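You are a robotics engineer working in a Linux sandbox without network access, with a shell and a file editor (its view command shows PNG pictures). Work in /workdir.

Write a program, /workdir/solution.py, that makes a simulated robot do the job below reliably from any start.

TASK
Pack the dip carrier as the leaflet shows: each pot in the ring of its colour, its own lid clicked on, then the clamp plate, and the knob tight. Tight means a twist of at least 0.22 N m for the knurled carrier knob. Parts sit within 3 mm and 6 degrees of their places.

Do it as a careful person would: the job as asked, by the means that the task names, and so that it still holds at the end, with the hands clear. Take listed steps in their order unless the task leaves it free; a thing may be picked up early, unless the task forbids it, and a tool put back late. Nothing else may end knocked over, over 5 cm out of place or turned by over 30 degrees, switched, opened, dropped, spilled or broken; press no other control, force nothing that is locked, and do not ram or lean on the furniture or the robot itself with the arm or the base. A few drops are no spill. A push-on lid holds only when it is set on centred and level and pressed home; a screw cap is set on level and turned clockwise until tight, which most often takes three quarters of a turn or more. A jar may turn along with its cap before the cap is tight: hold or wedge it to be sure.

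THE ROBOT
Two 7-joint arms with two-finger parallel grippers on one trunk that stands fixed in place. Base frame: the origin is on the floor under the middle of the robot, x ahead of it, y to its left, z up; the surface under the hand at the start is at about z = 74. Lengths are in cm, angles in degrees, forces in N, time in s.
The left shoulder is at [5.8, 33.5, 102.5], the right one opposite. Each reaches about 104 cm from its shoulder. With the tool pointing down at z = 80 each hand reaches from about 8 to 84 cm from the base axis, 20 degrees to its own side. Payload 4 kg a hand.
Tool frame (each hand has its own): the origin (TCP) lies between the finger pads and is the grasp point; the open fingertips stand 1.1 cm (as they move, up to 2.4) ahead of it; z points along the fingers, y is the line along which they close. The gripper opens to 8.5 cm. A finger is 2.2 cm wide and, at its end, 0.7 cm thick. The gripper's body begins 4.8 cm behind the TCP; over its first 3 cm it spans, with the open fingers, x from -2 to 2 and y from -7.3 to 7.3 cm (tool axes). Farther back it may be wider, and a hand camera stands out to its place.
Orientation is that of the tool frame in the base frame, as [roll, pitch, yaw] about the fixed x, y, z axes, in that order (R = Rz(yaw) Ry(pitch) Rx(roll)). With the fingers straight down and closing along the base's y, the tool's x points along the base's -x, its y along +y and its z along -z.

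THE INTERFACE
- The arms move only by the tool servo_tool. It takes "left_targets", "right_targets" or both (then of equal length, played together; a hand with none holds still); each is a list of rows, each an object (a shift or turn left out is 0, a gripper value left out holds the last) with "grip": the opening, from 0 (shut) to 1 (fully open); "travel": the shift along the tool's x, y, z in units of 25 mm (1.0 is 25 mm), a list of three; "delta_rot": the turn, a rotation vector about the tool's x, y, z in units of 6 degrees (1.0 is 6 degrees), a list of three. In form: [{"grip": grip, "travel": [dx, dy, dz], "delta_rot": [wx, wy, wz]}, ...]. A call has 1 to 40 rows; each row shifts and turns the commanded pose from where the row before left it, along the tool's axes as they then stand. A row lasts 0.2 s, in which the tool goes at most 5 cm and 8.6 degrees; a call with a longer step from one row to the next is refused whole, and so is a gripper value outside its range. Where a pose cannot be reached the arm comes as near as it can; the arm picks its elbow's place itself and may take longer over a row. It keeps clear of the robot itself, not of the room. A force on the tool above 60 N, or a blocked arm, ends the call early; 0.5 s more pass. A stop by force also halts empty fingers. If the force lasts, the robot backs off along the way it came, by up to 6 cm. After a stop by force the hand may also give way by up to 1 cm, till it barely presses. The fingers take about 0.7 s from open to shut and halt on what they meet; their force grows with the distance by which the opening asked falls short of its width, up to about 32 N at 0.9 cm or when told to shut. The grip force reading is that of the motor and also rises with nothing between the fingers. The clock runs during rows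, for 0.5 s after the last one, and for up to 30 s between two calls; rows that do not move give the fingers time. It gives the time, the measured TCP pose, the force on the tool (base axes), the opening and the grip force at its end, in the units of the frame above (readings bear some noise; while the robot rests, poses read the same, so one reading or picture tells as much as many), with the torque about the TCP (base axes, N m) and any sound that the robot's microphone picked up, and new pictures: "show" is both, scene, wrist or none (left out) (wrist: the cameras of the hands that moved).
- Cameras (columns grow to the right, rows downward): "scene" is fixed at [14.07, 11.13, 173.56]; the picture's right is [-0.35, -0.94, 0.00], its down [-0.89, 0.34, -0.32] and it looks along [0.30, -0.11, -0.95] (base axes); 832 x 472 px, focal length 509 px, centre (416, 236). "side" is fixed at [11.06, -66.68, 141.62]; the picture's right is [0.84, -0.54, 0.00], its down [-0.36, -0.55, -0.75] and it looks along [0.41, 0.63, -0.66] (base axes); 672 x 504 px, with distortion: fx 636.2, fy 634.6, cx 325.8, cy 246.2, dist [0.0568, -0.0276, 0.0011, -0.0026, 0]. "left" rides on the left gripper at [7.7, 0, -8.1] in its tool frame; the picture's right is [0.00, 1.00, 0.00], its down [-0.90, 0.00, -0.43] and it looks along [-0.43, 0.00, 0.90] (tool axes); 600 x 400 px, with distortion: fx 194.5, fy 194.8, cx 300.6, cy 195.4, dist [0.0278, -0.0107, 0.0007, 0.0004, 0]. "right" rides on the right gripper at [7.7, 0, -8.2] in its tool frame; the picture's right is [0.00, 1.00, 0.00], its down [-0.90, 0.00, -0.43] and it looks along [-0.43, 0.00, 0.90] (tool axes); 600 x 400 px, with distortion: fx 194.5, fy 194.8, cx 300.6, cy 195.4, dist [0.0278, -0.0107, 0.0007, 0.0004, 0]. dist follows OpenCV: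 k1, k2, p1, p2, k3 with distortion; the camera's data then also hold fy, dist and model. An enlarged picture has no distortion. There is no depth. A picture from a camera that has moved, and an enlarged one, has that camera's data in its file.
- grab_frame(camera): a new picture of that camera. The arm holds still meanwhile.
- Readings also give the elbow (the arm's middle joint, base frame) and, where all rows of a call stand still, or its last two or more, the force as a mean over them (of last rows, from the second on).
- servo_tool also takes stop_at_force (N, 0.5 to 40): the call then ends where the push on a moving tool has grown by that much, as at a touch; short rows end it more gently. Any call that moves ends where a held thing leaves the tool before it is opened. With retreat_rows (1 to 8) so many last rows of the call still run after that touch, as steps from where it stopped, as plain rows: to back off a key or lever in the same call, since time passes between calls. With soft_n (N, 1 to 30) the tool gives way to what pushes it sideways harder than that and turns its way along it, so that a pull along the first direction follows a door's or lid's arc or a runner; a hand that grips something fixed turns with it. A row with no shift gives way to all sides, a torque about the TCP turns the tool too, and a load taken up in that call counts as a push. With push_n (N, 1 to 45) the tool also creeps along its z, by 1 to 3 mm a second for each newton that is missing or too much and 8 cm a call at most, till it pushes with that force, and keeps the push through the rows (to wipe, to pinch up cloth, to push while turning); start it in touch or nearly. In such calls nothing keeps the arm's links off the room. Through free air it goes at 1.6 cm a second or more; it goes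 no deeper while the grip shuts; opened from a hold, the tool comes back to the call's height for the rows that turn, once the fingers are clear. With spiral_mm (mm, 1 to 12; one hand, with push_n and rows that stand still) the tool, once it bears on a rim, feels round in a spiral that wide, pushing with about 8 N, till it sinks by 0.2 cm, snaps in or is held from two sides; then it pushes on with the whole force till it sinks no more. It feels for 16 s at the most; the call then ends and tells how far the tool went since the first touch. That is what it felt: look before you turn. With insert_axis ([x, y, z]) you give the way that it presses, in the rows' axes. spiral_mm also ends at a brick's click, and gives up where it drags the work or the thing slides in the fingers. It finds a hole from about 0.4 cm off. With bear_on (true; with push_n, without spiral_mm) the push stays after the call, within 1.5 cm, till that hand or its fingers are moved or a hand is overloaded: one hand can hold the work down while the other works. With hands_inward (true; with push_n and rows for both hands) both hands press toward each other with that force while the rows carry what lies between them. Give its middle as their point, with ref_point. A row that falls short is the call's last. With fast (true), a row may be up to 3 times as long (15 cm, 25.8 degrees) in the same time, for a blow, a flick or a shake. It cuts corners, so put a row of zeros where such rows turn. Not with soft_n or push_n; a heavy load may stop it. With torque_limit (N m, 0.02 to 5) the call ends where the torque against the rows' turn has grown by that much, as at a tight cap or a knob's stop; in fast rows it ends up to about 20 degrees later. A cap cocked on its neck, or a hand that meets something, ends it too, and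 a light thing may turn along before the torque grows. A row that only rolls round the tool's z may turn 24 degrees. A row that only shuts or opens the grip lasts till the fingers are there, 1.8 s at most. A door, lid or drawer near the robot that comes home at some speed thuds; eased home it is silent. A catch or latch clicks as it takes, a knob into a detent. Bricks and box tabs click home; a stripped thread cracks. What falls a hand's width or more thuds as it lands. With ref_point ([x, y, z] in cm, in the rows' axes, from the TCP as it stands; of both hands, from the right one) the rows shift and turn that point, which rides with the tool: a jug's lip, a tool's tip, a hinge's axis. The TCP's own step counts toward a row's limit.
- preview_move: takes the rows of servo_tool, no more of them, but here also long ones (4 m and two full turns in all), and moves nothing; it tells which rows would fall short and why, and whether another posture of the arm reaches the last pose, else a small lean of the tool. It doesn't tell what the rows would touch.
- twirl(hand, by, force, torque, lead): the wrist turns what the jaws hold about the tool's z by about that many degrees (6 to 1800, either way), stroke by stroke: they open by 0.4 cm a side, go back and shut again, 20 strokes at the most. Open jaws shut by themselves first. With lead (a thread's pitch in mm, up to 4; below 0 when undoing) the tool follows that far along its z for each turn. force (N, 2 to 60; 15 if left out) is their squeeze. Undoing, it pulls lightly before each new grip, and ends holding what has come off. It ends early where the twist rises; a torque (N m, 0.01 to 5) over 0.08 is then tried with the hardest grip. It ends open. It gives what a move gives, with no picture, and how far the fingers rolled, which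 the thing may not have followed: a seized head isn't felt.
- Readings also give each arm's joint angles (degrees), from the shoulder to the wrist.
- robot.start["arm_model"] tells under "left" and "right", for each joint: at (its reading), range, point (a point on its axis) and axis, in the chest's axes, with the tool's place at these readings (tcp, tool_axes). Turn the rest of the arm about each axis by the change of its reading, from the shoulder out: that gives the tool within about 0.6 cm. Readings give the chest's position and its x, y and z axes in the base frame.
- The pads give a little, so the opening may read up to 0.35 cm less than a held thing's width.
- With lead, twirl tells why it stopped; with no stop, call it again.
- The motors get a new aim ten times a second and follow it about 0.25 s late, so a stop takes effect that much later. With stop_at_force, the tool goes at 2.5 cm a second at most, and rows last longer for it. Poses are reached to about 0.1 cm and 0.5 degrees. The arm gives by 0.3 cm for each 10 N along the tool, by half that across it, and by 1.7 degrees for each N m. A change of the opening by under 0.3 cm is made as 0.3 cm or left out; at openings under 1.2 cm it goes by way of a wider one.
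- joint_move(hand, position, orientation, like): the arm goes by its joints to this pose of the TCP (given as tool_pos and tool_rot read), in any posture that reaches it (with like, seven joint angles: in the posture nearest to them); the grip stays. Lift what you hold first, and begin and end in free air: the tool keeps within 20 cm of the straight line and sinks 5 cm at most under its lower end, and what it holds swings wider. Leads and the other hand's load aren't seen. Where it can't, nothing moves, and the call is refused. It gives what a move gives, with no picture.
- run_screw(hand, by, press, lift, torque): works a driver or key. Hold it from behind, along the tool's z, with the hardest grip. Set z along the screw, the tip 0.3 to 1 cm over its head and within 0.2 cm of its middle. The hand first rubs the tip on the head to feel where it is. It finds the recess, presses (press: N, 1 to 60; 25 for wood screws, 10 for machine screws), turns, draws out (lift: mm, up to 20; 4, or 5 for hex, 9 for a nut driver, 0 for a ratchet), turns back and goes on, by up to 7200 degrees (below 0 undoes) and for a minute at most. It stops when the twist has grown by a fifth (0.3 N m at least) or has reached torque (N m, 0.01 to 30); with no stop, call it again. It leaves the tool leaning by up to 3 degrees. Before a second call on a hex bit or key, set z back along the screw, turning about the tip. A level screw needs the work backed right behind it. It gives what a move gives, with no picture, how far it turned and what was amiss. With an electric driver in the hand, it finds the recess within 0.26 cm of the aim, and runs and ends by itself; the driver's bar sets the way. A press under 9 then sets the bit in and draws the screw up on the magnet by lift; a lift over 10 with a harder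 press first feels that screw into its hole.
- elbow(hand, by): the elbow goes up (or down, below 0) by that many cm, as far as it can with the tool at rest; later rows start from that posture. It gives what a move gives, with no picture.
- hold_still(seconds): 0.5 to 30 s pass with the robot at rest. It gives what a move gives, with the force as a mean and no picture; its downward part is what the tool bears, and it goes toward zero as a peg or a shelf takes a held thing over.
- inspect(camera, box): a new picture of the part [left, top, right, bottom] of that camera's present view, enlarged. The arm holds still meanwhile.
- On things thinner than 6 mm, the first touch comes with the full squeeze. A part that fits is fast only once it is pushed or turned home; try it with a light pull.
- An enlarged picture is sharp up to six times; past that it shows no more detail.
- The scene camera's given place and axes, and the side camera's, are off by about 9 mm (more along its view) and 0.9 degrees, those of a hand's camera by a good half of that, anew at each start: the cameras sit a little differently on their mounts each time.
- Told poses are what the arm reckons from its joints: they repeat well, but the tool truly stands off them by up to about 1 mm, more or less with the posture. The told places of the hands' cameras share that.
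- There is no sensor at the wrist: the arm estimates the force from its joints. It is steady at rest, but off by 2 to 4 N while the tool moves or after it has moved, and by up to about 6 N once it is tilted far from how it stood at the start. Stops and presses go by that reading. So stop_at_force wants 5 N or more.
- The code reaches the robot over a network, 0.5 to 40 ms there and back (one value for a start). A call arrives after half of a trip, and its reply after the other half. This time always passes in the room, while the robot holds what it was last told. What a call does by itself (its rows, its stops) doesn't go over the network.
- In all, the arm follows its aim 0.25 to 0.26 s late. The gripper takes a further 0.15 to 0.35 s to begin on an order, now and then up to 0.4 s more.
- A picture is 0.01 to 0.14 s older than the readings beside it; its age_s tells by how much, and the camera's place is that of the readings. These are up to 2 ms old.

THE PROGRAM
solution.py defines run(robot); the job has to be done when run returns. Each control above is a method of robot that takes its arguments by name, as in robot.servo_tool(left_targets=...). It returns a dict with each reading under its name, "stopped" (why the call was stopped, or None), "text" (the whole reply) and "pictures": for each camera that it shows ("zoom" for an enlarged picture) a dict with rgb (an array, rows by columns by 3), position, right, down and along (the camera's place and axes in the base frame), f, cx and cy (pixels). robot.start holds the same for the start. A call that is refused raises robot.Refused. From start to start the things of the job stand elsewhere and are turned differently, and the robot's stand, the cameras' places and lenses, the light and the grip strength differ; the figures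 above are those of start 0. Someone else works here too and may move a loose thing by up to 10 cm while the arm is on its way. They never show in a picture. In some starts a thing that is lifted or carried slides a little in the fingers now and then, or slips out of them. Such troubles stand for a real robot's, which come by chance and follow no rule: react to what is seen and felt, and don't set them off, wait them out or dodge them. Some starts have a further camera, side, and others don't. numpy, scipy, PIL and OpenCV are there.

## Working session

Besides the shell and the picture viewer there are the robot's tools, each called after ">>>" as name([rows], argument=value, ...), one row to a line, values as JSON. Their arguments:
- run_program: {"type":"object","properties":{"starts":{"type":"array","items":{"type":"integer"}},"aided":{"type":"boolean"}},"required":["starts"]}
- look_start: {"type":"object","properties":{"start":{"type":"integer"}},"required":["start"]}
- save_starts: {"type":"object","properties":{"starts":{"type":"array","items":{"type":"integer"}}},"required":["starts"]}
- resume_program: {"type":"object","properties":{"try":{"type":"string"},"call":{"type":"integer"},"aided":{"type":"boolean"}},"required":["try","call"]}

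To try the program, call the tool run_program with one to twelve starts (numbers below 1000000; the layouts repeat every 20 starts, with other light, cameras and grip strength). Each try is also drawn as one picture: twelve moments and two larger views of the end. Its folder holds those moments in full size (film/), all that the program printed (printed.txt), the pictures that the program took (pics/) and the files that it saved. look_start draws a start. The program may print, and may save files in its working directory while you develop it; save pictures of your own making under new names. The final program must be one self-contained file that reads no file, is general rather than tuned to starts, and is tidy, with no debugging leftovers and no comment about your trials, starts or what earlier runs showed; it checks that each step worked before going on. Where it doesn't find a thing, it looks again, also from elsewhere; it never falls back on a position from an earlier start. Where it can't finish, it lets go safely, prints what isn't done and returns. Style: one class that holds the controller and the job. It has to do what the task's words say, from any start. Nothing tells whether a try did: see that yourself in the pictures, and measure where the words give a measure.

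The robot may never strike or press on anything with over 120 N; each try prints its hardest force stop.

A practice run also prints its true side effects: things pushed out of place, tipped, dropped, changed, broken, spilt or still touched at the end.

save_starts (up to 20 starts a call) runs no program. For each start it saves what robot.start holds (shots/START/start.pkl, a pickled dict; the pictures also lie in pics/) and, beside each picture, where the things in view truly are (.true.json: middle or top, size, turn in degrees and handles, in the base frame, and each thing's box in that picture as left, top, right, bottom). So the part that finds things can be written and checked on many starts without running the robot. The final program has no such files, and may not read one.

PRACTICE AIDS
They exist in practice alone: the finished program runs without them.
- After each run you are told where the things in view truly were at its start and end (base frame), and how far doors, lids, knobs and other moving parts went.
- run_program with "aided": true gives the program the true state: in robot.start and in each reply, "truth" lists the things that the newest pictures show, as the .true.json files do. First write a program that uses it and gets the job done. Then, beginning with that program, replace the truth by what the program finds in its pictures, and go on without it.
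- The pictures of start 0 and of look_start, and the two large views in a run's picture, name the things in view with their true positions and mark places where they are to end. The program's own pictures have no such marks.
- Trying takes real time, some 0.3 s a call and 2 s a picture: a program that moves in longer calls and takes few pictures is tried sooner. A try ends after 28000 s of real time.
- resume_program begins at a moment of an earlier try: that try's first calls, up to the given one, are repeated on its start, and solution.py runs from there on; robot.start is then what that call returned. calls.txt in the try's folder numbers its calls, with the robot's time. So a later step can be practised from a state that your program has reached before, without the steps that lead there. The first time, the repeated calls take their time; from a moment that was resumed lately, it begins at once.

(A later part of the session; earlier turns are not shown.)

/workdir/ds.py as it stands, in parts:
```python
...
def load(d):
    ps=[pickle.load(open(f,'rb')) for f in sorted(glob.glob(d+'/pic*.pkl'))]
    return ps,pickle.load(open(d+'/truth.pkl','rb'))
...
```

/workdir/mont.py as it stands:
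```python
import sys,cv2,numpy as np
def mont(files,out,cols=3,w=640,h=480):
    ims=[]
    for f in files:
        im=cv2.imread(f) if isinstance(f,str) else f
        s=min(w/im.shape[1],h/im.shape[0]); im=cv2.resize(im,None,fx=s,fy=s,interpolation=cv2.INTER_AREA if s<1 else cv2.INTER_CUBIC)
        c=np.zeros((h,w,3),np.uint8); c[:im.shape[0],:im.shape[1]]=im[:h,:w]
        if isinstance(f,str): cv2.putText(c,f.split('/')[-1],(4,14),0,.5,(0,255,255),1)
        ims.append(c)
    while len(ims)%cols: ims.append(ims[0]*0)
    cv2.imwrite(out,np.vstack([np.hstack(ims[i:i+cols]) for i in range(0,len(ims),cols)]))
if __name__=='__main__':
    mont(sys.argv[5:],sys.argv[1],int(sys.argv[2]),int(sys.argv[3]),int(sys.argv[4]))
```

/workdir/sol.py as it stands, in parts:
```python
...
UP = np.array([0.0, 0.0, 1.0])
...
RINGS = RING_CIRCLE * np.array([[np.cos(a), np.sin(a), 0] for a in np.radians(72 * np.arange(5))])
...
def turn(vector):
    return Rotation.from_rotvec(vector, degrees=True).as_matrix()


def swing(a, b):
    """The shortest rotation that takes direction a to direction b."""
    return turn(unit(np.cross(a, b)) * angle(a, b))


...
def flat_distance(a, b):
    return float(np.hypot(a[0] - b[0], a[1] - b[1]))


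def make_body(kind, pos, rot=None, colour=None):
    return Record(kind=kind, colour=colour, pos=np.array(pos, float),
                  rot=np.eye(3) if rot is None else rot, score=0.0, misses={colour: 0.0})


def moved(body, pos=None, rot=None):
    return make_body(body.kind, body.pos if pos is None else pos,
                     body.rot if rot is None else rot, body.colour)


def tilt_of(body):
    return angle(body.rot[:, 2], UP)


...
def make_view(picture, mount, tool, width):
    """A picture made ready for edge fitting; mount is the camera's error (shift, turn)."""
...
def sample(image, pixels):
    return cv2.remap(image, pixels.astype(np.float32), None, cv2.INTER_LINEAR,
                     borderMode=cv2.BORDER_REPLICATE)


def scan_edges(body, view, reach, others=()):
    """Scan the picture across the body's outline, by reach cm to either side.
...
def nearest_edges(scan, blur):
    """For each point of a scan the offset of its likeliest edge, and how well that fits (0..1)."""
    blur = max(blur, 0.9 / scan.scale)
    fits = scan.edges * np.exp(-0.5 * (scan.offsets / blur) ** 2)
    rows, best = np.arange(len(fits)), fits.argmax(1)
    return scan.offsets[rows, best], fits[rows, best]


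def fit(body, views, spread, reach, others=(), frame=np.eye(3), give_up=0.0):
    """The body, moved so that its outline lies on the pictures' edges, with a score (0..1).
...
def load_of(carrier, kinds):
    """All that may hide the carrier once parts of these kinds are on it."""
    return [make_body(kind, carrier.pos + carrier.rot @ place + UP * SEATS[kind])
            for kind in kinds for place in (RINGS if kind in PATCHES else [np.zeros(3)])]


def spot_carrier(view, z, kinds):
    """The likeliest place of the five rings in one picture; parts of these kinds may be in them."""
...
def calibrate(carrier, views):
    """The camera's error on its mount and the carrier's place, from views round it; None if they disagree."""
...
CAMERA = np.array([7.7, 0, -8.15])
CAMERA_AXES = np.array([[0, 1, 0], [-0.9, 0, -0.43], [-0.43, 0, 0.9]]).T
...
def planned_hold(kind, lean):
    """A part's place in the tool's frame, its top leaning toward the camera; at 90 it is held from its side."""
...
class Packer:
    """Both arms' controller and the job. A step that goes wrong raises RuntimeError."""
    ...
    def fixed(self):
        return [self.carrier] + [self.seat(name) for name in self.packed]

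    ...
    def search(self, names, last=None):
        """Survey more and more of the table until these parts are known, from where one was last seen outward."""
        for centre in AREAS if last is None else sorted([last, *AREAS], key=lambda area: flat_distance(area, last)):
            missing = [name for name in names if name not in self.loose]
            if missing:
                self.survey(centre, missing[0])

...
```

View /workdir/runs/073_start750006/film.png

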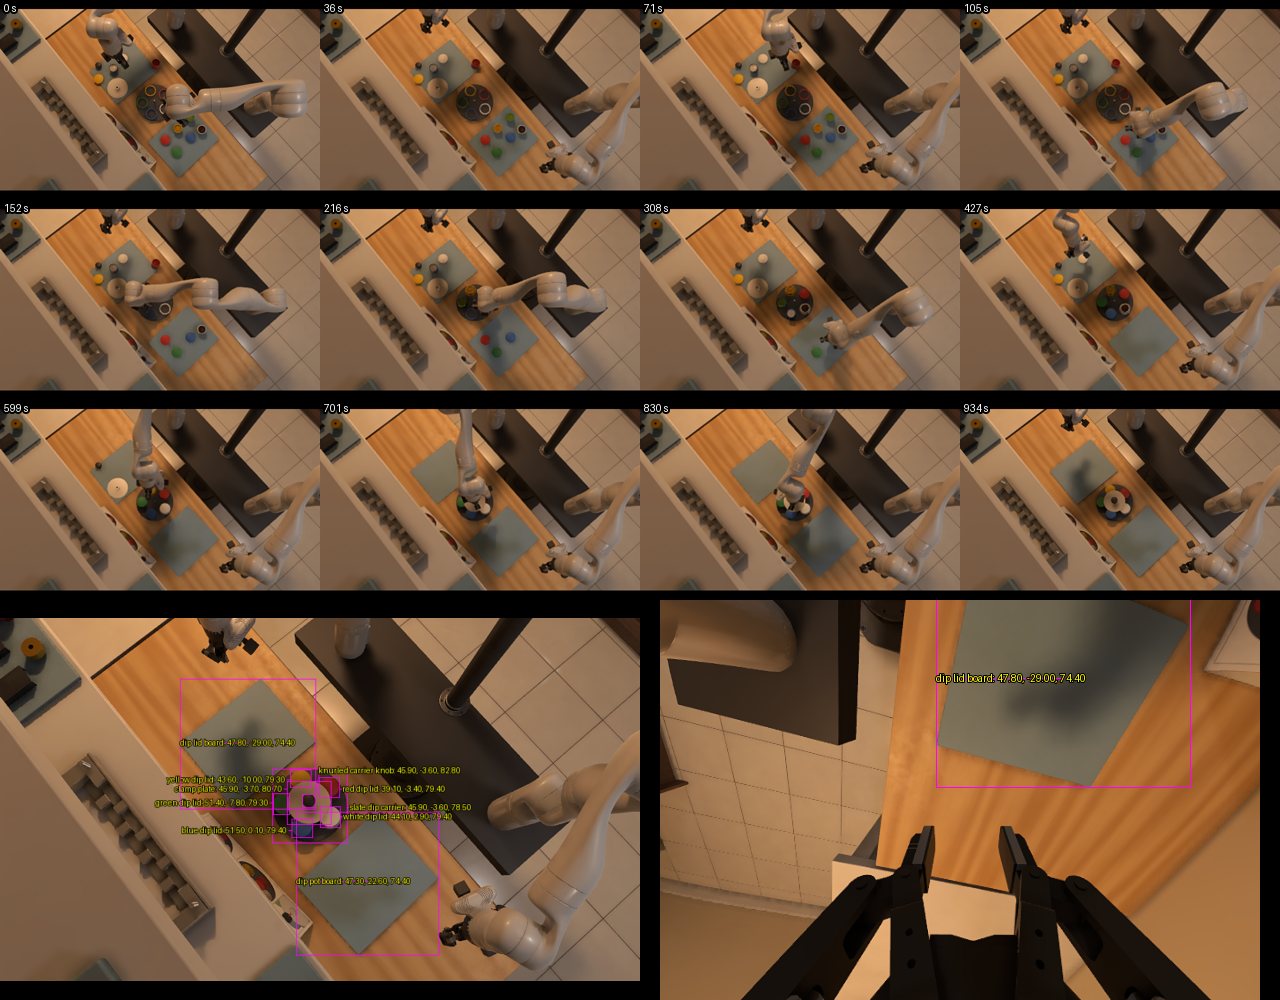

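```bash
cd /workdir && ls runs/073_start750006/pics | grep png | tr '\n' ' '; echo; awk '{print}' runs/073_start750006/calls.txt | grep inspect | awk '{printf "%s:%s ", $1,$2}'; cat dbg.py
```

```text
000_left.png 000_right.png 000_scene.png 000_side.png 006_zoom.png 009_zoom.png 011_zoom.png 013_zoom.png 016_zoom.png 029_zoom.png 032_zoom.png 034_zoom.png 036_zoom.png 039_zoom.png 052_zoom.png 055_zoom.png 057_zoom.png 059_zoom.png 064_zoom.png 067_zoom.png 069_zoom.png 071_zoom.png 075_zoom.png 080_zoom.png 088_zoom.png 094_zoom.png 097_zoom.png 102_zoom.png 109_zoom.png 115_zoom.png 120_zoom.png 124_zoom.png 131_zoom.png 138_zoom.png 143_zoom.png 147_zoom.png 154_zoom.png 160_zoom.png 165_zoom.png 170_zoom.png 177_zoom.png 182_zoom.png 187_zoom.png 191_zoom.png 198_zoom.png 210_zoom.png 213_zoom.png 217_zoom.png 224_zoom.png 236_zoom.png 239_zoom.png 243_zoom.png 254_zoom.png 256_zoom.png 258_zoom.png 260_zoom.png 263_zoom.png 266_zoom.png 269_zoom.png 271_zoom.png 273_zoom.png 275_zoom.png 279_zoom.png 283_zoom.png 289_zoom.png 303_zoom.png 308_zoom.png 312_zoom.png 318_zoom.png 331_zoom.png 333_zoom.png 335_zoom.png 337_zoom.png 341_zoom.png 343_zoom.png 345_zoom.png 347_zoom.png 349_zoom.png 351_zoom.png 352_zoom.png 354_zoom.png 356_zoom.png 358_zoom.png 362_zoom.png 364_zoom.png 366_zoom.png 368_zoom.png 370_zoom.png 372_zoom.png 373_zoom.png 375_zoom.png 377_zoom.png 379_zoom.png 383_zoom.png 385_zoom.png 387_zoom.png 389_zoom.png 391_zoom.png 393_zoom.png 394_zoom.png 396_zoom.png 398_zoom.png 400_zoom.png 403_zoom.png 408_zoom.png 414_zoom.png 426_zoom.png 429_zoom.png 433_zoom.png 439_zoom.png 444_zoom.png 448_zoom.png 452_zoom.png 458_zoom.png 468_zoom.png 470_zoom.png 472_zoom.png 474_zoom.png 476_zoom.png 479_zoom.png 483_zoom.png 490_zoom.png 586_zoom.png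 
5:9.8 7:11.5 9:13.7 11:16.1 13:19.3 23:39.4 25:41.1 27:43.5 29:45.9 31:49.1 41:69.2 43:71.2 45:73.0 47:74.7 51:86.4 53:88.4 55:90.2 57:92.0 60:100.3 64:104.6 70:117.1 75:126.2 78:129.3 82:133.6 88:146.1 93:155.0 97:163.6 101:167.9 107:179.2 113:188.6 117:194.5 121:198.8 127:210.1 132:219.1 137:226.1 141:230.4 147:243.3 152:251.8 156:259.3 160:264.2 166:275.1 177:291.7 180:295.6 184:300.4 190:311.1 201:327.9 204:331.6 208:336.5 218:352.4 220:354.1 222:356.4 224:358.6 226:361.8 229:367.3 232:370.8 234:372.6 236:374.4 238:376.2 241:385.9 245:390.8 251:401.4 264:420.4 268:427.1 272:431.9 278:444.5 290:462.2 292:464.8 294:468.4 296:472.0 299:479.1 301:480.9 303:483.3 305:485.6 307:488.8 309:493.8 310:493.8 312:495.0 314:498.6 316:502.0 319:509.2 321:510.9 323:513.3 325:515.5 327:518.6 329:523.6 330:523.6 332:524.8 334:528.2 336:531.6 339:538.8 341:540.5 343:542.7 345:545.0 347:548.0 349:552.9 350:553.0 352:554.2 354:557.6 356:561.0 359:566.7 363:571.6 369:582.9 380:599.3 383:602.6 387:607.3 393:617.5 398:628.6 401:632.8 405:637.2 411:650.0 420:669.2 422:670.9 424:673.3 426:675.7 428:678.9 431:683.4 435:687.8 441:701.0 532:931.0 

# ================================================================ practice wrapper
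import pickle, time, traceback
np.set_printoptions(precision=2, suppress=True, linewidth=200)
LOG = open('log.txt', 'w', buffering=1)
def log(*a): print(*a, file=LOG)
def show(b): return 'None' if b is None else f'{b.colour or ""} {b.kind} {b.pos} t{tilt_of(b):.1f} s{b.score:.2f}'
DBG = Record(twists=[], n=0, calls=0, depth=0, quiet=0)
_fit = fit
def fit(body, views, *a, **k):
    r = _fit(body, views, *a, **k)
    if not DBG.quiet: log('      fit', show(r), 'd', r.pos - body.pos, 'pics', [v.n for v in views])
    return r
def _quiet(f):
    def g(*a, **k):
        DBG.quiet += 1
        try: r = f(*a, **k)
        finally: DBG.quiet -= 1
        if f.__name__ in ('spot_parts', 'spot_fallen'):
            for b in r[:12 if f.__name__ == 'spot_parts' else 0] + [b for i, b in enumerate(r) if f.__name__ == 'spot_fallen' and all(np.linalg.norm(middle_of(b) - middle_of(o)) > 1 for o in r[:i])]: log('      ' + f.__name__, show(b))
        if f.__name__ == 'calibrate' and r: log('      cal', r[0], r[1].pos)
        return r
    return g
spot_parts = _quiet(spot_parts); spot_fallen = _quiet(spot_fallen); calibrate = _quiet(calibrate)
class Spy:
    def __init__(s, robot): s.r = robot; s.start = robot.start; s.Refused = robot.Refused; s.p = None
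    def __getattr__(s, name):
        def f(**k):
            r = getattr(s.r, name)(**k); DBG.calls += 1
            if name == 'inspect': s.pic = r['pictures']['zoom']; return r
            h = s.p.hand; rows = k.get(h + '_targets', [])
            log(f'    #{DBG.calls} {name[:5]} {h[0]} n{len(rows)}', {a: b for a, b in k.items() if 'targets' not in a and a != 'hand'} or '', 'g%.2f' % rows[0]['grip'] if rows and 'grip' in rows[0] else '',
                't', r.get('time_s'), r.get(h + '_tool_pos'), r.get(h + '_tool_rot'), 'F', r.get(h + '_force'), 'Mz', r.get(h + '_moment', [0] * 3)[2], 'w', r.get(h + '_gripper_width'), 'J', np.round(r.get(h + '_joint angles', [0] * 7)).astype(int).tolist(),
                ('e', np.array(r[h + '_tool_pos']) - s.p.aims[h][0])[1] if h in s.p.aims else '', (r.get('stopped') or '')[:70], {a: b for a, b in r.items() if not a.startswith(('left', 'right', 'chest', 'stopped')) and a not in ('text', 'pictures', 'time_s', 'stopped', 'truth')} or '')
            return r
        return f
def _trace(name):
    f = getattr(Packer, name)
    def g(self, *a, **k):
        log(f'> {name}', *[x for x in a if isinstance(x, (str, tuple))], f'(after call {DBG.calls})')
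        if name == 'pack': pickle.dump({k: v for k, v in self.__dict__.items() if k not in ('robot', 'state', 'plan', 'set_on')}, open(f'state{DBG.calls}.pkl', 'wb'))
        try: return f(self, *a, **k)
        except RuntimeError as e:
            log(f'!! {name}: {e}'); raise
    setattr(Packer, name, g)
for _n in 'find_carrier survey pack carry sight click tighten on_seat put_back turn_over clamp'.split():
    if hasattr(Packer, _n): _trace(_n)
_plan = Packer.plan
def plan(self, name):
    t = time.process_time(); r = _plan(self, name); part = self.loose[name]; pos, rot = tool_pose(part, r[1], r[2])
    log(f'  PLAN {show(part)} {r[0]} lean {np.degrees(np.arctan2(r[1].rot[0, 2], -r[1].rot[2, 2])):.0f} twist {(r[2] - yaw_at(r[0], part.pos, 0)) * SIDES[r[0]]:.0f} d {stretch(r[0], pos, rot):.1f} clear {clearance(pos, rot, GRIPS[part.kind][0] + SPARE, self.around(name)):.1f} cpu {time.process_time() - t:.1f}')
    return r
Packer.plan = plan
_stroke = Packer.stroke
def stroke(self, span, torque):
    r = _stroke(self, span, torque); log(f'  STROKE {span} {r[1]:.2f} {r[0]} {self.screwed:.3f} {self.sounds}'); DBG.twists.append(('L' if span > 100 else '') + ('S' if r[0] else '') + '%d' % (100 * r[1])); return r
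Packer.stroke = stroke
_look = Packer.look
def look(self, target, radius):
    v = _look(self, target, radius); DBG.n += 1; v.n = DBG.n
    p = dict(self.robot.pic); p['rgb'] = cv2.imencode('.png', p['rgb'])[1]
    p.update(tool=self.pose(), hand=self.hand, width=self.width(), mount=self.mounts.get(self.hand, np.zeros(6)))
    pickle.dump(p, open(f'v{DBG.n:03d}.pkl', 'wb')); log(f'    look {DBG.n}', v.rgb.shape, 'grain %.3f' % v.grain)
    return v
Packer.look = look
def run(robot):
    spy = Spy(robot); p = Packer(spy); spy.p = p; t = time.time()
    try: MAIN(p)
    except Exception: traceback.print_exc(file=LOG); print(traceback.format_exc()[-600:])
    print('twists', *DBG.twists[:50], 'pops', p.sounds.count('pop'), p.sounds.count('snap'), 'calls', DBG.calls, 'pics', DBG.n, 'sim', p.state['time_s'], 'real %.0f' % (time.time() - t))
def MAIN(p): p.run()
def resume(p, path):
    p.__dict__.update(pickle.load(open('/workdir/runs/' + path, 'rb'))); p.__dict__.setdefault('aims', {})
```

```bash
cd /workdir && P=runs/073_start750006/pics; python3 mont.py tmp.png 4 420 290 $P/331_zoom.png $P/333_zoom.png $P/335_zoom.png $P/337_zoom.png $P/352_zoom.png $P/354_zoom.png $P/394_zoom.png $P/400_zoom.png $P/403_zoom.png $P/458_zoom.png $P/490_zoom.png $P/586_zoom.png
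```

```text
(no output)
```

View /workdir/tmp.png

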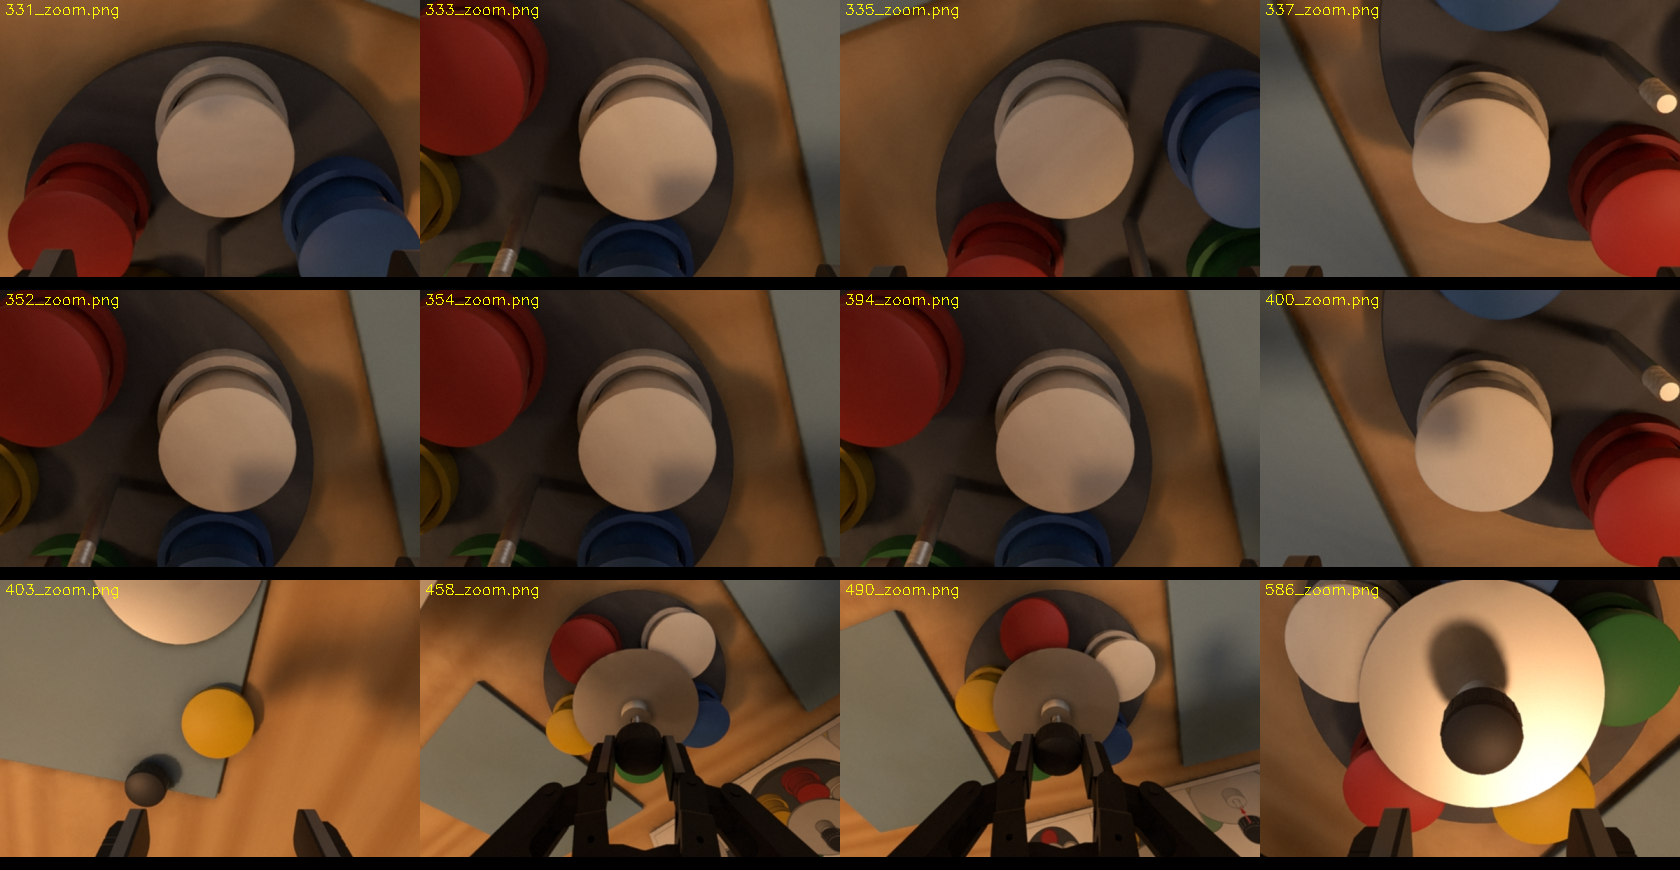

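```bash
cd /workdir && cat runs/073_start750006/pics/331_zoom.json; cat > o1.py <<'E'
import json,cv2,numpy as np,sys
from sol import *
np.set_printoptions(precision=2,suppress=True,linewidth=200)
P='runs/073_start750006/pics/'
def view(n,mount=np.zeros(6),w=8.53):
    d=json.load(open(P+f'{n:03d}_zoom.json')); d['rgb']=cv2.imread(P+f'{n:03d}_zoom.png')[...,::-1]
    axes=np.array([d[k] for k in ('right','down','along')]).T
    rot=axes@np.linalg.inv(CAMERA_AXES); rot=Rotation.from_matrix(rot).as_matrix()
    pos=np.array(d['position'])-rot@CAMERA
    return make_view(d,mount,(pos,rot),w)
def show(b): return f'{b.colour or ""} {b.kind} {b.pos} t{tilt_of(b):.1f} s{b.score:.2f}'
if __name__=='__main__':
    vs=[view(n) for n in (9,11,13,16)]
    seen=spot_carrier(view(6),75.6,[]); print(show(seen))
    seen=make_body('carrier',np.r_[seen.pos[:2],75.6],swing(seen.rot[:,2],UP)@seen.rot)
    m,c=calibrate(seen,vs); print(m,show(c))
    c=fit(c,[view(n,m) for n in (343,345,347,349)],(1,1,0,0,0,3),0.5,load_of(c,['lid','pot'])); print(show(c))
    seats=[make_body('lid',c.pos+c.rot@r+UP*4.3) for r in RINGS]
    seat=min(seats,key=lambda s:flat_distance(s.pos,[44.1,2.9])); print(show(seat))
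    cover=[c]+[s for s in seats if s is not seat]
    for n in (331,333,335,337,351,352,354,356,358,372,373,375,377,379,393,394,396,398,400):
        v=view(n,m)
        for play in (0.3,1.1):
            s=fit(moved(seat,seat.pos+UP*(play-0.3)),[v],(0.5,0.5,0.5,5,5,0),0.6,cover)
            print(n,play,show(s),s.pos-seat.pos,end=' | ')
        print()
E
python3 o1.py
```

```text
{"position": [41.68, 9.9, 95.78], "right": [0.942, 0.3355, 0.004], "down": [0.3007, -0.8495, 0.4335], "along": [0.1488, -0.4071, -0.9012], "f": 671.6, "cx": 307.3, "cy": 218.1, "age_s": 0.026} carrier [46.97 -3.19 74.46] t0.5 s0.81
[-0.38 -0.35 -1.39  0.01 -0.25 -0.12]  carrier [46.04 -3.71 75.6 ] t0.0 s0.00
 carrier [46.04 -3.71 75.6 ] t0.0 s0.67
 lid [44.13  2.81 79.9 ] t0.0 s0.00
331 0.3  lid [44.22  2.85 80.14] t0.6 s0.89 [0.09 0.04 0.24] | 331 1.1  lid [44.22  2.86 80.17] t0.8 s0.89 [0.09 0.05 0.27] | 
333 0.3  lid [44.23  2.84 80.14] t0.3 s0.89 [0.1  0.03 0.24] | 333 1.1  lid [44.22  2.84 80.17] t0.4 s0.88 [0.09 0.03 0.27] | 
335 0.3  lid [44.25  2.84 80.11] t0.6 s0.90 [0.12 0.03 0.21] | 335 1.1  lid [44.25  2.85 80.13] t0.8 s0.90 [0.12 0.04 0.23] | 
337 0.3  lid [44.23  2.83 80.08] t0.2 s0.85 [0.1  0.02 0.18] | 337 1.1  lid [44.24  2.83 80.11] t0.3 s0.85 [0.11 0.02 0.21] | 
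351 0.3  lid [44.23  2.83 80.12] t0.2 s0.88 [0.1  0.02 0.22] | 351 1.1  lid [44.22  2.83 80.14] t0.4 s0.88 [0.09 0.02 0.24] | 
352 0.3  lid [44.23  2.83 80.12] t0.2 s0.87 [0.1  0.02 0.22] | 352 1.1  lid [44.22  2.83 80.15] t0.4 s0.87 [0.09 0.02 0.25] | 
354 0.3  lid [44.23  2.83 80.12] t0.2 s0.87 [0.1  0.02 0.22] | 354 1.1  lid [44.22  2.84 80.15] t0.4 s0.88 [0.09 0.02 0.25] | 
356 0.3  lid [44.26  2.84 80.14] t0.5 s0.89 [0.13 0.03 0.24] | 356 1.1  lid [44.27  2.85 80.17] t0.7 s0.89 [0.13 0.04 0.27] | 
358 0.3  lid [44.25  2.83 80.1 ] t0.2 s0.86 [0.12 0.02 0.2 ] | 358 1.1  lid [44.26  2.83 80.13] t0.4 s0.86 [0.13 0.01 0.23] | 
372 0.3  lid [44.21  2.84 80.13] t0.2 s0.88 [0.08 0.03 0.23] | 372 1.1  lid [44.2   2.84 80.16] t0.4 s0.89 [0.07 0.03 0.26] | 
373 0.3  lid [44.21  2.84 80.13] t0.2 s0.87 [0.08 0.03 0.23] | 373 1.1  lid [44.2   2.84 80.16] t0.4 s0.88 [0.07 0.03 0.26] | 
375 0.3  lid [44.21  2.84 80.14] t0.3 s0.88 [0.08 0.03 0.24] | 375 1.1  lid [44.2   2.84 80.17] t0.4 s0.88 [0.07 0.03 0.27] | 
377 0.3  lid [44.25  2.83 80.11] t0.6 s0.87 [0.11 0.02 0.21] | 377 1.1  lid [44.25  2.84 80.14] t0.8 s0.88 [0.12 0.03 0.24] | 
379 0.3  lid [44.23  2.82 80.08] t0.2 s0.86 [0.1  0.01 0.18] | 379 1.1  lid [44.24  2.81 80.12] t0.4 s0.85 [0.11 0.   0.22] | 
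393 0.3  lid [44.23  2.85 80.14] t0.1 s0.85 [0.1  0.04 0.24] | 393 1.1  lid [44.22  2.85 80.17] t0.4 s0.85 [0.09 0.04 0.27] | 
394 0.3  lid [44.23  2.85 80.14] t0.2 s0.86 [0.1  0.04 0.24] | 394 1.1  lid [44.22  2.86 80.17] t0.4 s0.85 [0.09 0.04 0.27] | 
396 0.3  lid [44.23  2.85 80.13] t0.2 s0.88 [0.1  0.04 0.23] | 396 1.1  lid [44.22  2.85 80.16] t0.3 s0.88 [0.09 0.04 0.26] | 
398 0.3  lid [44.25  2.86 80.1 ] t0.6 s0.87 [0.12 0.05 0.2 ] | 398 1.1  lid [44.25  2.87 80.13] t0.8 s0.87 [0.12 0.06 0.23] | 
400 0.3  lid [44.23  2.84 80.07] t0.1 s0.87 [0.1  0.03 0.17] | 400 1.1  lid [44.25  2.84 80.12] t0.4 s0.86 [0.12 0.03 0.22] | 
```

```bash
cd /workdir && cat > o2.py <<'E'
import glob,re,collections,numpy as np
np.set_printoptions(precision=2,suppress=True,linewidth=200)
S=collections.defaultdict(list); G=collections.defaultdict(list)
for f in sorted(glob.glob('runs/0[4-7]*/log.txt')):
    L=open(f).read().split('\n'); name=None
    for i,l in enumerate(L):
        if l.startswith('> pack'): name=l.split('(after')[0][7:].strip(); n=0
        if l.startswith('> on_seat'):
            n+=1 if name else 0
            j=i+1; fits=[]
            while j<len(L) and not L[j].startswith(('>','!!')):
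                if L[j].lstrip().startswith('fit'): fits.append(L[j])
                if 'PLAN' in L[j]: break
                j+=1
            if fits and (j>=len(L) or L[j].startswith(('> pack','!! pack'))):
                m=re.search(r'fit (\w*) (\w+) \[(.*?)\] t([\d.]+) s([\d.]+) d \[(.*?)\]',fits[0])
                d=np.array(m[6].split(),float); S[m[2],m[1]].append((d[2],np.hypot(*d[:2]),float(m[4]),float(m[5]),len(fits),f))
        if l.startswith('> sight'):
            fits=[x for x in L[i:i+5] if x.lstrip().startswith('fit')]
            ms=[re.search(r'fit (\w*) (\w+) \[(.*?)\] t([\d.]+) s([\d.]+) d \[(.*?)\]',x) for x in fits]
            if len(ms)==2: G[ms[0][2]].append((float(ms[0][5]),float(ms[1][5]),f))
for k,v in sorted(S.items()):
    a=np.array([x[:5] for x in v]); q=lambda c:np.quantile(a[:,c],[0,.02,.5,.98,1])
    print(k,len(v),'dz',q(0),'xy',q(1)[2:],'tilt',q(2)[2:],'score',q(3)[:3],'multi',(a[:,4]>1).sum())
for k,v in G.items():
    a=np.array([x[:2] for x in v]); print(k,len(v),np.quantile(a[:,0],[0,.01,.05,.5]),np.quantile(a[:,1],[0,.01,.05,.5]))
print(sorted(G['knob'],key=lambda x:x[1])[:8])
E
python3 o2.py; cat > o3.py <<'E'
from o1 import *
m=np.array([-0.38,-0.35,-1.39,0.01,-0.25,-0.12])
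for n in (458,490):
    v=view(n,m,3.4)
    pl=make_body('plate',[46.04,-3.71,81.6])
    pos=v.fingers[0][0]
    d=json.load(open(P+f'{n:03d}_zoom.json')); axes=np.array([d[k] for k in ('right','down','along')]).T
    rot=Rotation.from_matrix(axes@np.linalg.inv(CAMERA_AXES)).as_matrix(); pos=np.array(d['position'])-rot@CAMERA
    h=planned_hold('knob',0); k=make_body('knob',pos+rot@h.pos,rot@h.rot)
    k=fit(k,[v],(0.4,0.06,0.5,1.5,8,0),0.8,frame=rot); print(show(k))
    f=fit(pl,[v],(0.5,0.5,0,0,0,0),0.5,[k]); print(show(f))
    f2=fit(pl,[v],(0.5,0.5,0.3,0,0,0),0.5,[k]); print(show(f2))
    im=v.rgb[...,::-1].astype(np.uint8).copy(); im=cv2.resize(im,None,fx=2,fy=2)
    s=scan_edges(f,v,0.15,[k]); o,w=nearest_edges(s,0.05)
    for p,ww in zip(s.pixels,w): cv2.circle(im,tuple(int(x) for x in p*2+0.5),2,(0,int(255*ww),int(255*(1-ww))),-1)
    print(np.round(o[w>0.01],2))
    cv2.imwrite(f'v/k{n}.png',im)
E
python3 o3.py; python3 mont.py tmp.png 2 800 560 v/k458.png v/k490.png
```

```text
('knob', '') 2 dz [-0.19 -0.19 -0.14 -0.09 -0.09] xy [0.08 0.09 0.09] tilt [0.65 0.79 0.8 ] score [0.91 0.91 0.92] multi 0
('lid', 'blue') 27 dz [0.   0.   0.02 0.05 0.06] xy [0.12 0.16 0.16] tilt [0.3 0.7 0.8] score [0.83 0.85 0.91] multi 0
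('lid', 'green') 27 dz [-0.04 -0.02  0.03  0.05  0.06] xy [0.12 0.16 0.16] tilt [0.2  0.75 0.8 ] score [0.83 0.83 0.88] multi 0
('lid', 'red') 27 dz [0.   0.02 0.07 0.16 0.17] xy [0.08 0.15 0.16] tilt [0.5 1.1 1.1] score [0.82 0.83 0.89] multi 0
('lid', 'white') 26 dz [-0.08 -0.03  0.1   0.21  0.25] xy [0.1  0.21 0.27] tilt [0.3 1.8 3.1] score [0.69 0.74 0.88] multi 0
('lid', 'yellow') 27 dz [-0.06 -0.05  0.03  0.11  0.15] xy [0.09 0.15 0.16] tilt [0.3 0.7 0.7] score [0.81 0.81 0.88] multi 0
('plate', '') 26 dz [-0.06 -0.06  0.06  0.14  0.14] xy [0.06 0.12 0.13] tilt [0.15 0.4  0.5 ] score [0.75 0.76 0.8 ] multi 0
('pot', 'blue') 30 dz [-0.31 -0.2   0.01  0.13  0.18] xy [0.05 0.1  0.1 ] tilt [0.5 1.6 2.3] score [0.43 0.66 0.87] multi 1
('pot', 'green') 29 dz [-0.19 -0.16 -0.03  0.06  0.08] xy [0.06 0.12 0.13] tilt [0.5  1.14 1.2 ] score [0.8  0.82 0.88] multi 0
('pot', 'red') 30 dz [-0.28 -0.22  0.02  0.11  0.12] xy [0.05 0.11 0.12] tilt [0.55 1.4  1.4 ] score [0.8  0.81 0.84] multi 0
('pot', 'white') 28 dz [-0.18 -0.15 -0.05  0.04  0.05] xy [0.06 0.13 0.13] tilt [0.45 1.1  1.1 ] score [0.83 0.84 0.91] multi 0
('pot', 'yellow') 30 dz [-0.19 -0.13  0.01  0.11  0.11] xy [0.04 0.11 0.11] tilt [0.65 1.44 1.5 ] score [0.8  0.8  0.86] multi 0
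pot 152 [0.47 0.53 0.62 0.75] [0.51 0.61 0.65 0.75]
lid 141 [0.55 0.57 0.63 0.75] [0.49 0.5  0.55 0.64]
plate 36 [0.68 0.68 0.72 0.77] [0.53 0.53 0.54 0.62]
knob 28 [0.77 0.77 0.78 0.83] [0.47 0.48 0.5  0.69]
[(0.83, 0.47, 'runs/063_start823412/log.txt'), (0.82, 0.49, 'runs/064_start823412/log.txt'), (0.83, 0.53, 'runs/065_start823412/log.txt'), (0.86, 0.57, 'runs/072_start900003/log.txt'), (0.83, 0.6, 'runs/060_start823412/log.txt'), (0.78, 0.6, 'runs/071_start900019/log.txt'), (0.82, 0.61, 'runs/050_start217/log.txt'), (0.85, 0.61, 'runs/066_start217/log.txt')]
 knob [46.2  -3.81 86.48] t0.9 s0.78
 plate [46.01 -3.75 81.6 ] t0.0 s0.55
 plate [45.99 -3.73 81.78] t0.0 s0.74
[-0.06 -0.06 -0.07 -0.07 -0.07 -0.07 -0.06 -0.06 -0.06 -0.05 -0.06 -0.05 -0.06 -0.06 -0.04 -0.04 -0.03 -0.01 -0.02 -0.03 -0.05 -0.08 -0.03 -0.07 -0.06 -0.03 -0.03 -0.02 -0.02  0.   -0.   -0.    0.
  0.02  0.01  0.01  0.01  0.    0.   -0.01 -0.02 -0.01 -0.03 -0.03 -0.04 -0.03 -0.04 -0.05 -0.04 -0.05 -0.05 -0.04 -0.03 -0.04 -0.03 -0.06 -0.04 -0.05 -0.05 -0.07 -0.07 -0.01  0.02  0.01  0.05  0.12
  0.11  0.11  0.1   0.09  0.08  0.06  0.07  0.15  0.08 -0.01 -0.03 -0.08  0.15  0.08  0.09  0.09  0.08  0.06  0.04  0.02 -0.03 -0.02 -0.06 -0.05 -0.04]
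 knob [46.24 -3.8  86.49] t0.5 s0.81
 plate [46.01 -3.75 81.6 ] t0.0 s0.59
 plate [45.98 -3.72 81.77] t0.0 s0.74
[-0.08 -0.07 -0.08 -0.08 -0.08 -0.07 -0.1  -0.08 -0.07 -0.07 -0.08 -0.09 -0.08 -0.05 -0.05 -0.1  -0.06 -0.09 -0.11 -0.1  -0.05 -0.04 -0.04 -0.05 -0.04 -0.02 -0.02 -0.01  0.    0.01 -0.    0.   -0.01
  0.   -0.01 -0.01 -0.01 -0.01 -0.02 -0.02 -0.02 -0.02 -0.01 -0.02 -0.02  0.   -0.   -0.02 -0.01 -0.01 -0.02 -0.03 -0.04 -0.04 -0.04 -0.03 -0.03 -0.01 -0.02 -0.01 -0.01  0.02  0.01 -0.    0.07  0.08
  0.08  0.07  0.07  0.07  0.05  0.05  0.08  0.    0.02  0.09  0.11  0.08  0.13 -0.05 -0.04 -0.07  0.05  0.03  0.06  0.05  0.05  0.04  0.04  0.02  0.01 -0.01 -0.03 -0.03 -0.05 -0.04 -0.03]
```

View /workdir/tmp.png

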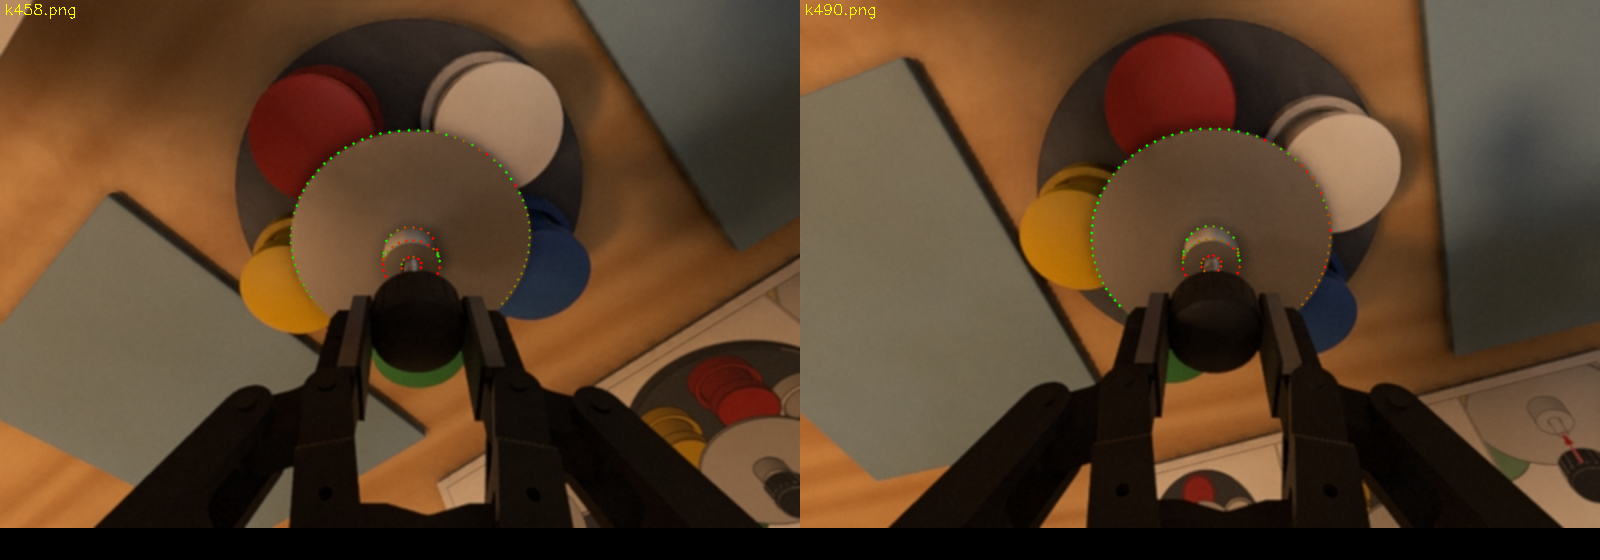

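```bash
cd /workdir && grep -h -B1 "!! sight: the carrier" runs/0[3-7]*/log.txt | grep fit | awk '{print $0}' | cut -c1-120; echo; grep -h -B14 "!! pack: it doesn't sit" runs/0[4-7]*/log.txt | grep -E "fit|!!" | cut -c1-130 | head -60; echo; python3 - <<'E'
import glob,re,numpy as np
# felt heights of lids: before the push (feel) and after, relative to seat
out=[]
for f in sorted(glob.glob('/workdir/runs/0[67]*/log.txt')):
    L=open(f).read().split('\n')
    for i,l in enumerate(L):
        if l.startswith('> click'):
            for j in range(i,min(i+12,len(L))):
                if 'push_n' in L[j]:
                    print(f[14:30],L[j-1][:150].split(' t ')[1][:40],'|',L[j].split(' t ')[1][:40],L[j][-40:]); break
            break
E
```

```text
      fit blue pot [48.4   4.83 79.22] t2.3 s0.43 d [-0.05 -0.06 -0.31] pics [212]
      fit blue pot [48.29  4.69 79.96] t1.9 s0.45 d [-0.16 -0.2   0.42] pics [213]
      fit blue pot [49.04  5.45 80.16] t17.0 s0.86 d [0.59 0.56 0.62] pics [214]
      fit blue pot [49.01  5.53 80.  ] t12.4 s0.77 d [0.57 0.64 0.47] pics [215]
!! pack: it doesn't sit in its place

060_start823412/ 279.7 [39.59, -10.36, 82.67] [-180.0, -0 | 282.6 [39.63, -10.31, 82.23] [179.8, -0. ] [ 0.03  0.09 -0.48]  {'heard': 'snap'}
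066_start211/log 284.8 [47.28, 6.08, 82.67] [-179.9, 0.3, | 287.7 [47.34, 6.01, 82.17] [-179.5, 0.4, ] [ 0.04 -0.09 -0.49]  {'heard': 'snap'}
066_start217/log 316.5 [40.79, -4.07, 82.59] [179.9, 0.1, | 319.4 [40.89, -4.17, 82.14] [-179.7, 0.3 ] [ 0.09 -0.1  -0.47]  {'heard': 'snap'}
066_start70006/l 304.2 [44.78, -2.74, 82.64] [179.7, 0.0, | 307.1 [44.85, -2.87, 82.24] [-179.9, 0.1 ] [ 0.12 -0.1  -0.47]  {'heard': 'snap'}
066_start9/log.t 282.9 [47.15, -10.67, 82.56] [179.8, -0. | 285.8 [47.21, -10.78, 82.14] [-179.8, 0. ] [ 0.1  -0.1  -0.47]  {'heard': 'snap'}
068_start640010/ 301.5 [46.13, 1.12, 82.75] [180.0, -0.4, | 304.4 [46.16, 1.07, 82.2] [-179.5, -0.2, ] [ 0.03 -0.08 -0.47]  {'heard': 'snap'}
071_start900000/ 707.9 [49.77, -1.03, 82.75] [-180.0, 0.0 | 710.9 [49.98, -1.0, 82.2] [179.7, 0.3, 1 ] [ 0.15  0.02 -0.56]  {'heard': 'snap'}
071_start900002/ 513.3 [49.45, -5.11, 82.76] [179.9, -0.1 | 516.2 [49.53, -5.06, 82.21] [179.5, 0.2, ] [ 0.12  0.06 -0.5 ]  {'heard': 'snap'}
071_start900006/ 1515.1 [51.36, -7.78, 82.57] [179.8, -0. | 1518.0 [51.48, -7.67, 82.17] [179.5, 0.1 ] [ 0.15  0.07 -0.55]  {'heard': 'snap'}
071_start900011/ 650.7 [47.47, 5.99, 82.67] [179.7, 0.0,  | 653.7 [47.47, 5.93, 82.28] [180.0, 0.2,  ] [ 0.07 -0.05 -0.47]  {'heard': 'snap'}
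071_start900013/ 726.4 [36.31, 1.44, 82.71] [-179.8, 0.0, | 729.4 [36.35, 1.35, 82.25] [-179.4, 0.1, ] [ 0.04 -0.09 -0.48]  {'heard': 'snap'}
071_start900015/ 944.6 [48.45, 5.02, 82.71] [179.9, -0.2, | 947.5 [48.54, 4.97, 82.23] [-179.6, -0.1 ] [ 0.12 -0.07 -0.49]  {'heard': 'snap'}
071_start900017/ 953.6 [45.7, -10.43, 82.5] [-179.9, 0.1, | 956.6 [45.83, -10.41, 82.24] [179.7, 0.0 ] [ 0.04  0.02 -0.4 ]  {'heard': 'snap'}
071_start900019/ 1011.4 [58.14, -4.88, 82.6] [-179.9, 0.1 | 1014.4 [58.3, -5.05, 82.22] [-179.2, 0.0 ] [ 0.16 -0.07 -0.46]  {'heard': 'snap'}
072_start900001/ 682.2 [50.21, -5.36, 82.66] [-179.7, 0.2 | 685.2 [50.34, -5.25, 82.21] [179.8, 0.3, ] [ 0.06  0.04 -0.45]  {'heard': 'snap'}
072_start900003/ 1771.2 [36.15, 0.89, 82.69] [179.9, 0.0, | 1774.1 [36.2, 0.99, 82.25] [179.6, 0.3,  ] [ 0.    0.08 -0.41]  {'heard': 'snap'}
072_start900005/ 839.0 [43.56, -5.59, 82.72] [-179.8, 0.2 | 841.9 [43.59, -5.51, 82.24] [179.8, 0.4, ] [ 0.11  0.11 -0.47]  {'heard': 'snap'}
072_start900007/ 715.5 [46.08, 0.87, 82.64] [-179.9, -0.2 | 718.5 [46.12, 0.79, 82.28] [-179.5, -0.1 ] [ 0.07 -0.05 -0.45]  {'heard': 'snap'}
072_start900009/ 1025.1 [53.63, -5.93, 82.81] [179.9, 0.1 | 1028.0 [53.73, -5.9, 82.21] [179.4, 0.1, ] [ 0.07  0.07 -0.58]  {'heard': 'snap'}
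072_start900010/ 805.2 [50.83, -5.42, 82.58] [-179.9, 0.1 | 808.1 [50.98, -5.35, 82.23] [179.6, 0.3, ] [ 0.15  0.05 -0.44]  {'heard': 'snap'}
072_start900012/ 826.3 [39.46, -10.37, 82.55] [-179.9, 0. | 829.3 [39.51, -10.3, 82.24] [179.8, 0.3, ] [ 0.01  0.07 -0.38]  {'heard': 'snap'}
072_start900014/ 726.1 [52.3, -0.94, 82.61] [179.9, 0.1,  | 729.0 [52.45, -1.09, 82.25] [-179.5, 0.0 ] [ 0.14 -0.15 -0.48]  {'heard': 'snap'}
072_start900016/ 766.1 [36.04, -4.05, 82.65] [179.8, 0.1, | 769.0 [36.08, -4.11, 82.21] [179.9, 0.4, ] [ 0.06 -0.06 -0.48]  {'heard': 'snap'}
```

```bash
cd /workdir && cat > o4.py <<'E'
import glob,re,pickle,cv2,numpy as np,collections
from sol import *
from multiprocessing import Pool
np.set_printoptions(precision=2,suppress=True,linewidth=200)
def load(run,n):
    p=pickle.load(open(f'{run}/v{n:03d}.pkl','rb')); p['rgb']=cv2.imdecode(p['rgb'],1)
    return make_view(p,p['mount'],p['tool'],p['width'])
jobs=[]
for f in sorted(glob.glob('runs/0[67]*/log.txt')):
    L=open(f).read().split('\n'); st=None
    for i,l in enumerate(L):
        if l.startswith('> pack'): st=int(re.search(r'call (\d+)',l)[1])
        if l.startswith('> sight') and st is not None:
            ms=[re.search(r'fit (\w*) (\w+) \[(.*?)\] t([\d.]+) s([\d.]+) d \[(.*?)\] pics \[(\d+)',x) for x in L[i:i+5] if x.lstrip().startswith('fit')]
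            if len(ms)==2: jobs.append((f[:-8],st,ms[0][2],np.array(ms[0][3].split(),float),np.array(ms[1][3].split(),float),float(ms[1][5]),int(ms[0][7])))
def work(j):
    run,st,kind,hp,mp,sc,n=j
    try: v=load(run,n); S=pickle.load(open(f'{run}/state{st}.pkl','rb'))
    except Exception as e: return None
    p=Packer.__new__(Packer); p.__dict__.update(S)
    mark,*cover=p.fixed()[-1:] if kind=='knob' else p.fixed()
    held=make_body(kind,hp); r=np.random.default_rng(n); out=[]
    for k in range(4):
        a=r.uniform(0,6.3); d=r.uniform(1.5,8)*np.array([np.cos(a),np.sin(a),0])
        f=fit(moved(mark,mp+d,turn(UP*r.uniform(-10,10))@mark.rot),[v],(0.5,0.5,0,0,0,2 if kind!='knob' else 0),0.5,[held]+[moved(c,c.pos+d) for c in cover])
        if flat_distance(f.pos,mp)>0.5: out.append(f.score)
    return kind,out
if __name__=='__main__':
    import random; random.seed(1)
    js=[j for j in jobs if j[2] in('knob','plate')]+random.sample([j for j in jobs if j[2] in('pot','lid')],60)
    R=collections.defaultdict(list)
    for r in Pool(2).map(work,js):
        if r: R[r[0]]+=r[1]
    for k,v in R.items(): print(k,len(v),np.quantile(v,[.5,.9,.99,1]))
E
OMP_NUM_THREADS=1 timeout 500 python3 o4.py
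```

```text
plate 124 [0.1  0.16 0.29 0.31]
knob 95 [0.11 0.18 0.22 0.23]
pot 107 [0.09 0.16 0.29 0.38]
lid 130 [0.1  0.16 0.25 0.27]
```

```bash
cd /workdir && sed -i "s/L\[j\].startswith(('> pack','!! pack'))/L[j].startswith(('> pack','!! pack','> put_back'))/" o2.py && python3 o2.py | head -12; cat > o5.py <<'E'
from o1 import *
m=np.array([-0.38,-0.35,-1.39,0.01,-0.25,-0.12])
v=view(586,m,4.6); k=make_body('knob',[46.04,-3.71,84.1]); print(show(fit(k,[v],(0.5,0.5,0.5,5,5,0),0.6,[])))
v=view(444,m,3.8); k=make_body('plate',[46.04,-3.71,81.6]); print(show(fit(k,[v],(0.5,0.5,0.5,5,5,0),0.6,[])))
E
python3 o5.py
```

```text
('knob', '') 12 dz [-0.19 -0.19 -0.08  0.    0.  ] xy [0.07 0.11 0.11] tilt [0.35 0.76 0.8 ] score [0.9  0.9  0.91] multi 0
('lid', 'blue') 27 dz [0.   0.   0.02 0.05 0.06] xy [0.12 0.16 0.16] tilt [0.3 0.7 0.8] score [0.83 0.85 0.91] multi 0
('lid', 'green') 27 dz [-0.04 -0.02  0.03  0.05  0.06] xy [0.12 0.16 0.16] tilt [0.2  0.75 0.8 ] score [0.83 0.83 0.88] multi 0
('lid', 'red') 27 dz [0.   0.02 0.07 0.16 0.17] xy [0.08 0.15 0.16] tilt [0.5 1.1 1.1] score [0.82 0.83 0.89] multi 0
('lid', 'white') 26 dz [-0.08 -0.03  0.1   0.21  0.25] xy [0.1  0.21 0.27] tilt [0.3 1.8 3.1] score [0.69 0.74 0.88] multi 0
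('lid', 'yellow') 27 dz [-0.06 -0.05  0.03  0.11  0.15] xy [0.09 0.15 0.16] tilt [0.3 0.7 0.7] score [0.81 0.81 0.88] multi 0
('plate', '') 26 dz [-0.06 -0.06  0.06  0.14  0.14] xy [0.06 0.12 0.13] tilt [0.15 0.4  0.5 ] score [0.75 0.76 0.8 ] multi 0
('pot', 'blue') 30 dz [-0.31 -0.2   0.01  0.13  0.18] xy [0.05 0.1  0.1 ] tilt [0.5 1.6 2.3] score [0.43 0.66 0.87] multi 1
('pot', 'green') 29 dz [-0.19 -0.16 -0.03  0.06  0.08] xy [0.06 0.12 0.13] tilt [0.5  1.14 1.2 ] score [0.8  0.82 0.88] multi 0
('pot', 'red') 30 dz [-0.28 -0.22  0.02  0.11  0.12] xy [0.05 0.11 0.12] tilt [0.55 1.4  1.4 ] score [0.8  0.81 0.84] multi 0
('pot', 'white') 28 dz [-0.18 -0.15 -0.05  0.04  0.05] xy [0.06 0.13 0.13] tilt [0.45 1.1  1.1 ] score [0.83 0.84 0.91] multi 0
('pot', 'yellow') 30 dz [-0.19 -0.13  0.01  0.11  0.11] xy [0.04 0.11 0.11] tilt [0.65 1.44 1.5 ] score [0.8  0.8  0.86] multi 0
 knob [45.97 -3.76 83.99] t0.2 s0.92
 plate [45.98 -3.75 81.73] t0.8 s0.75
```

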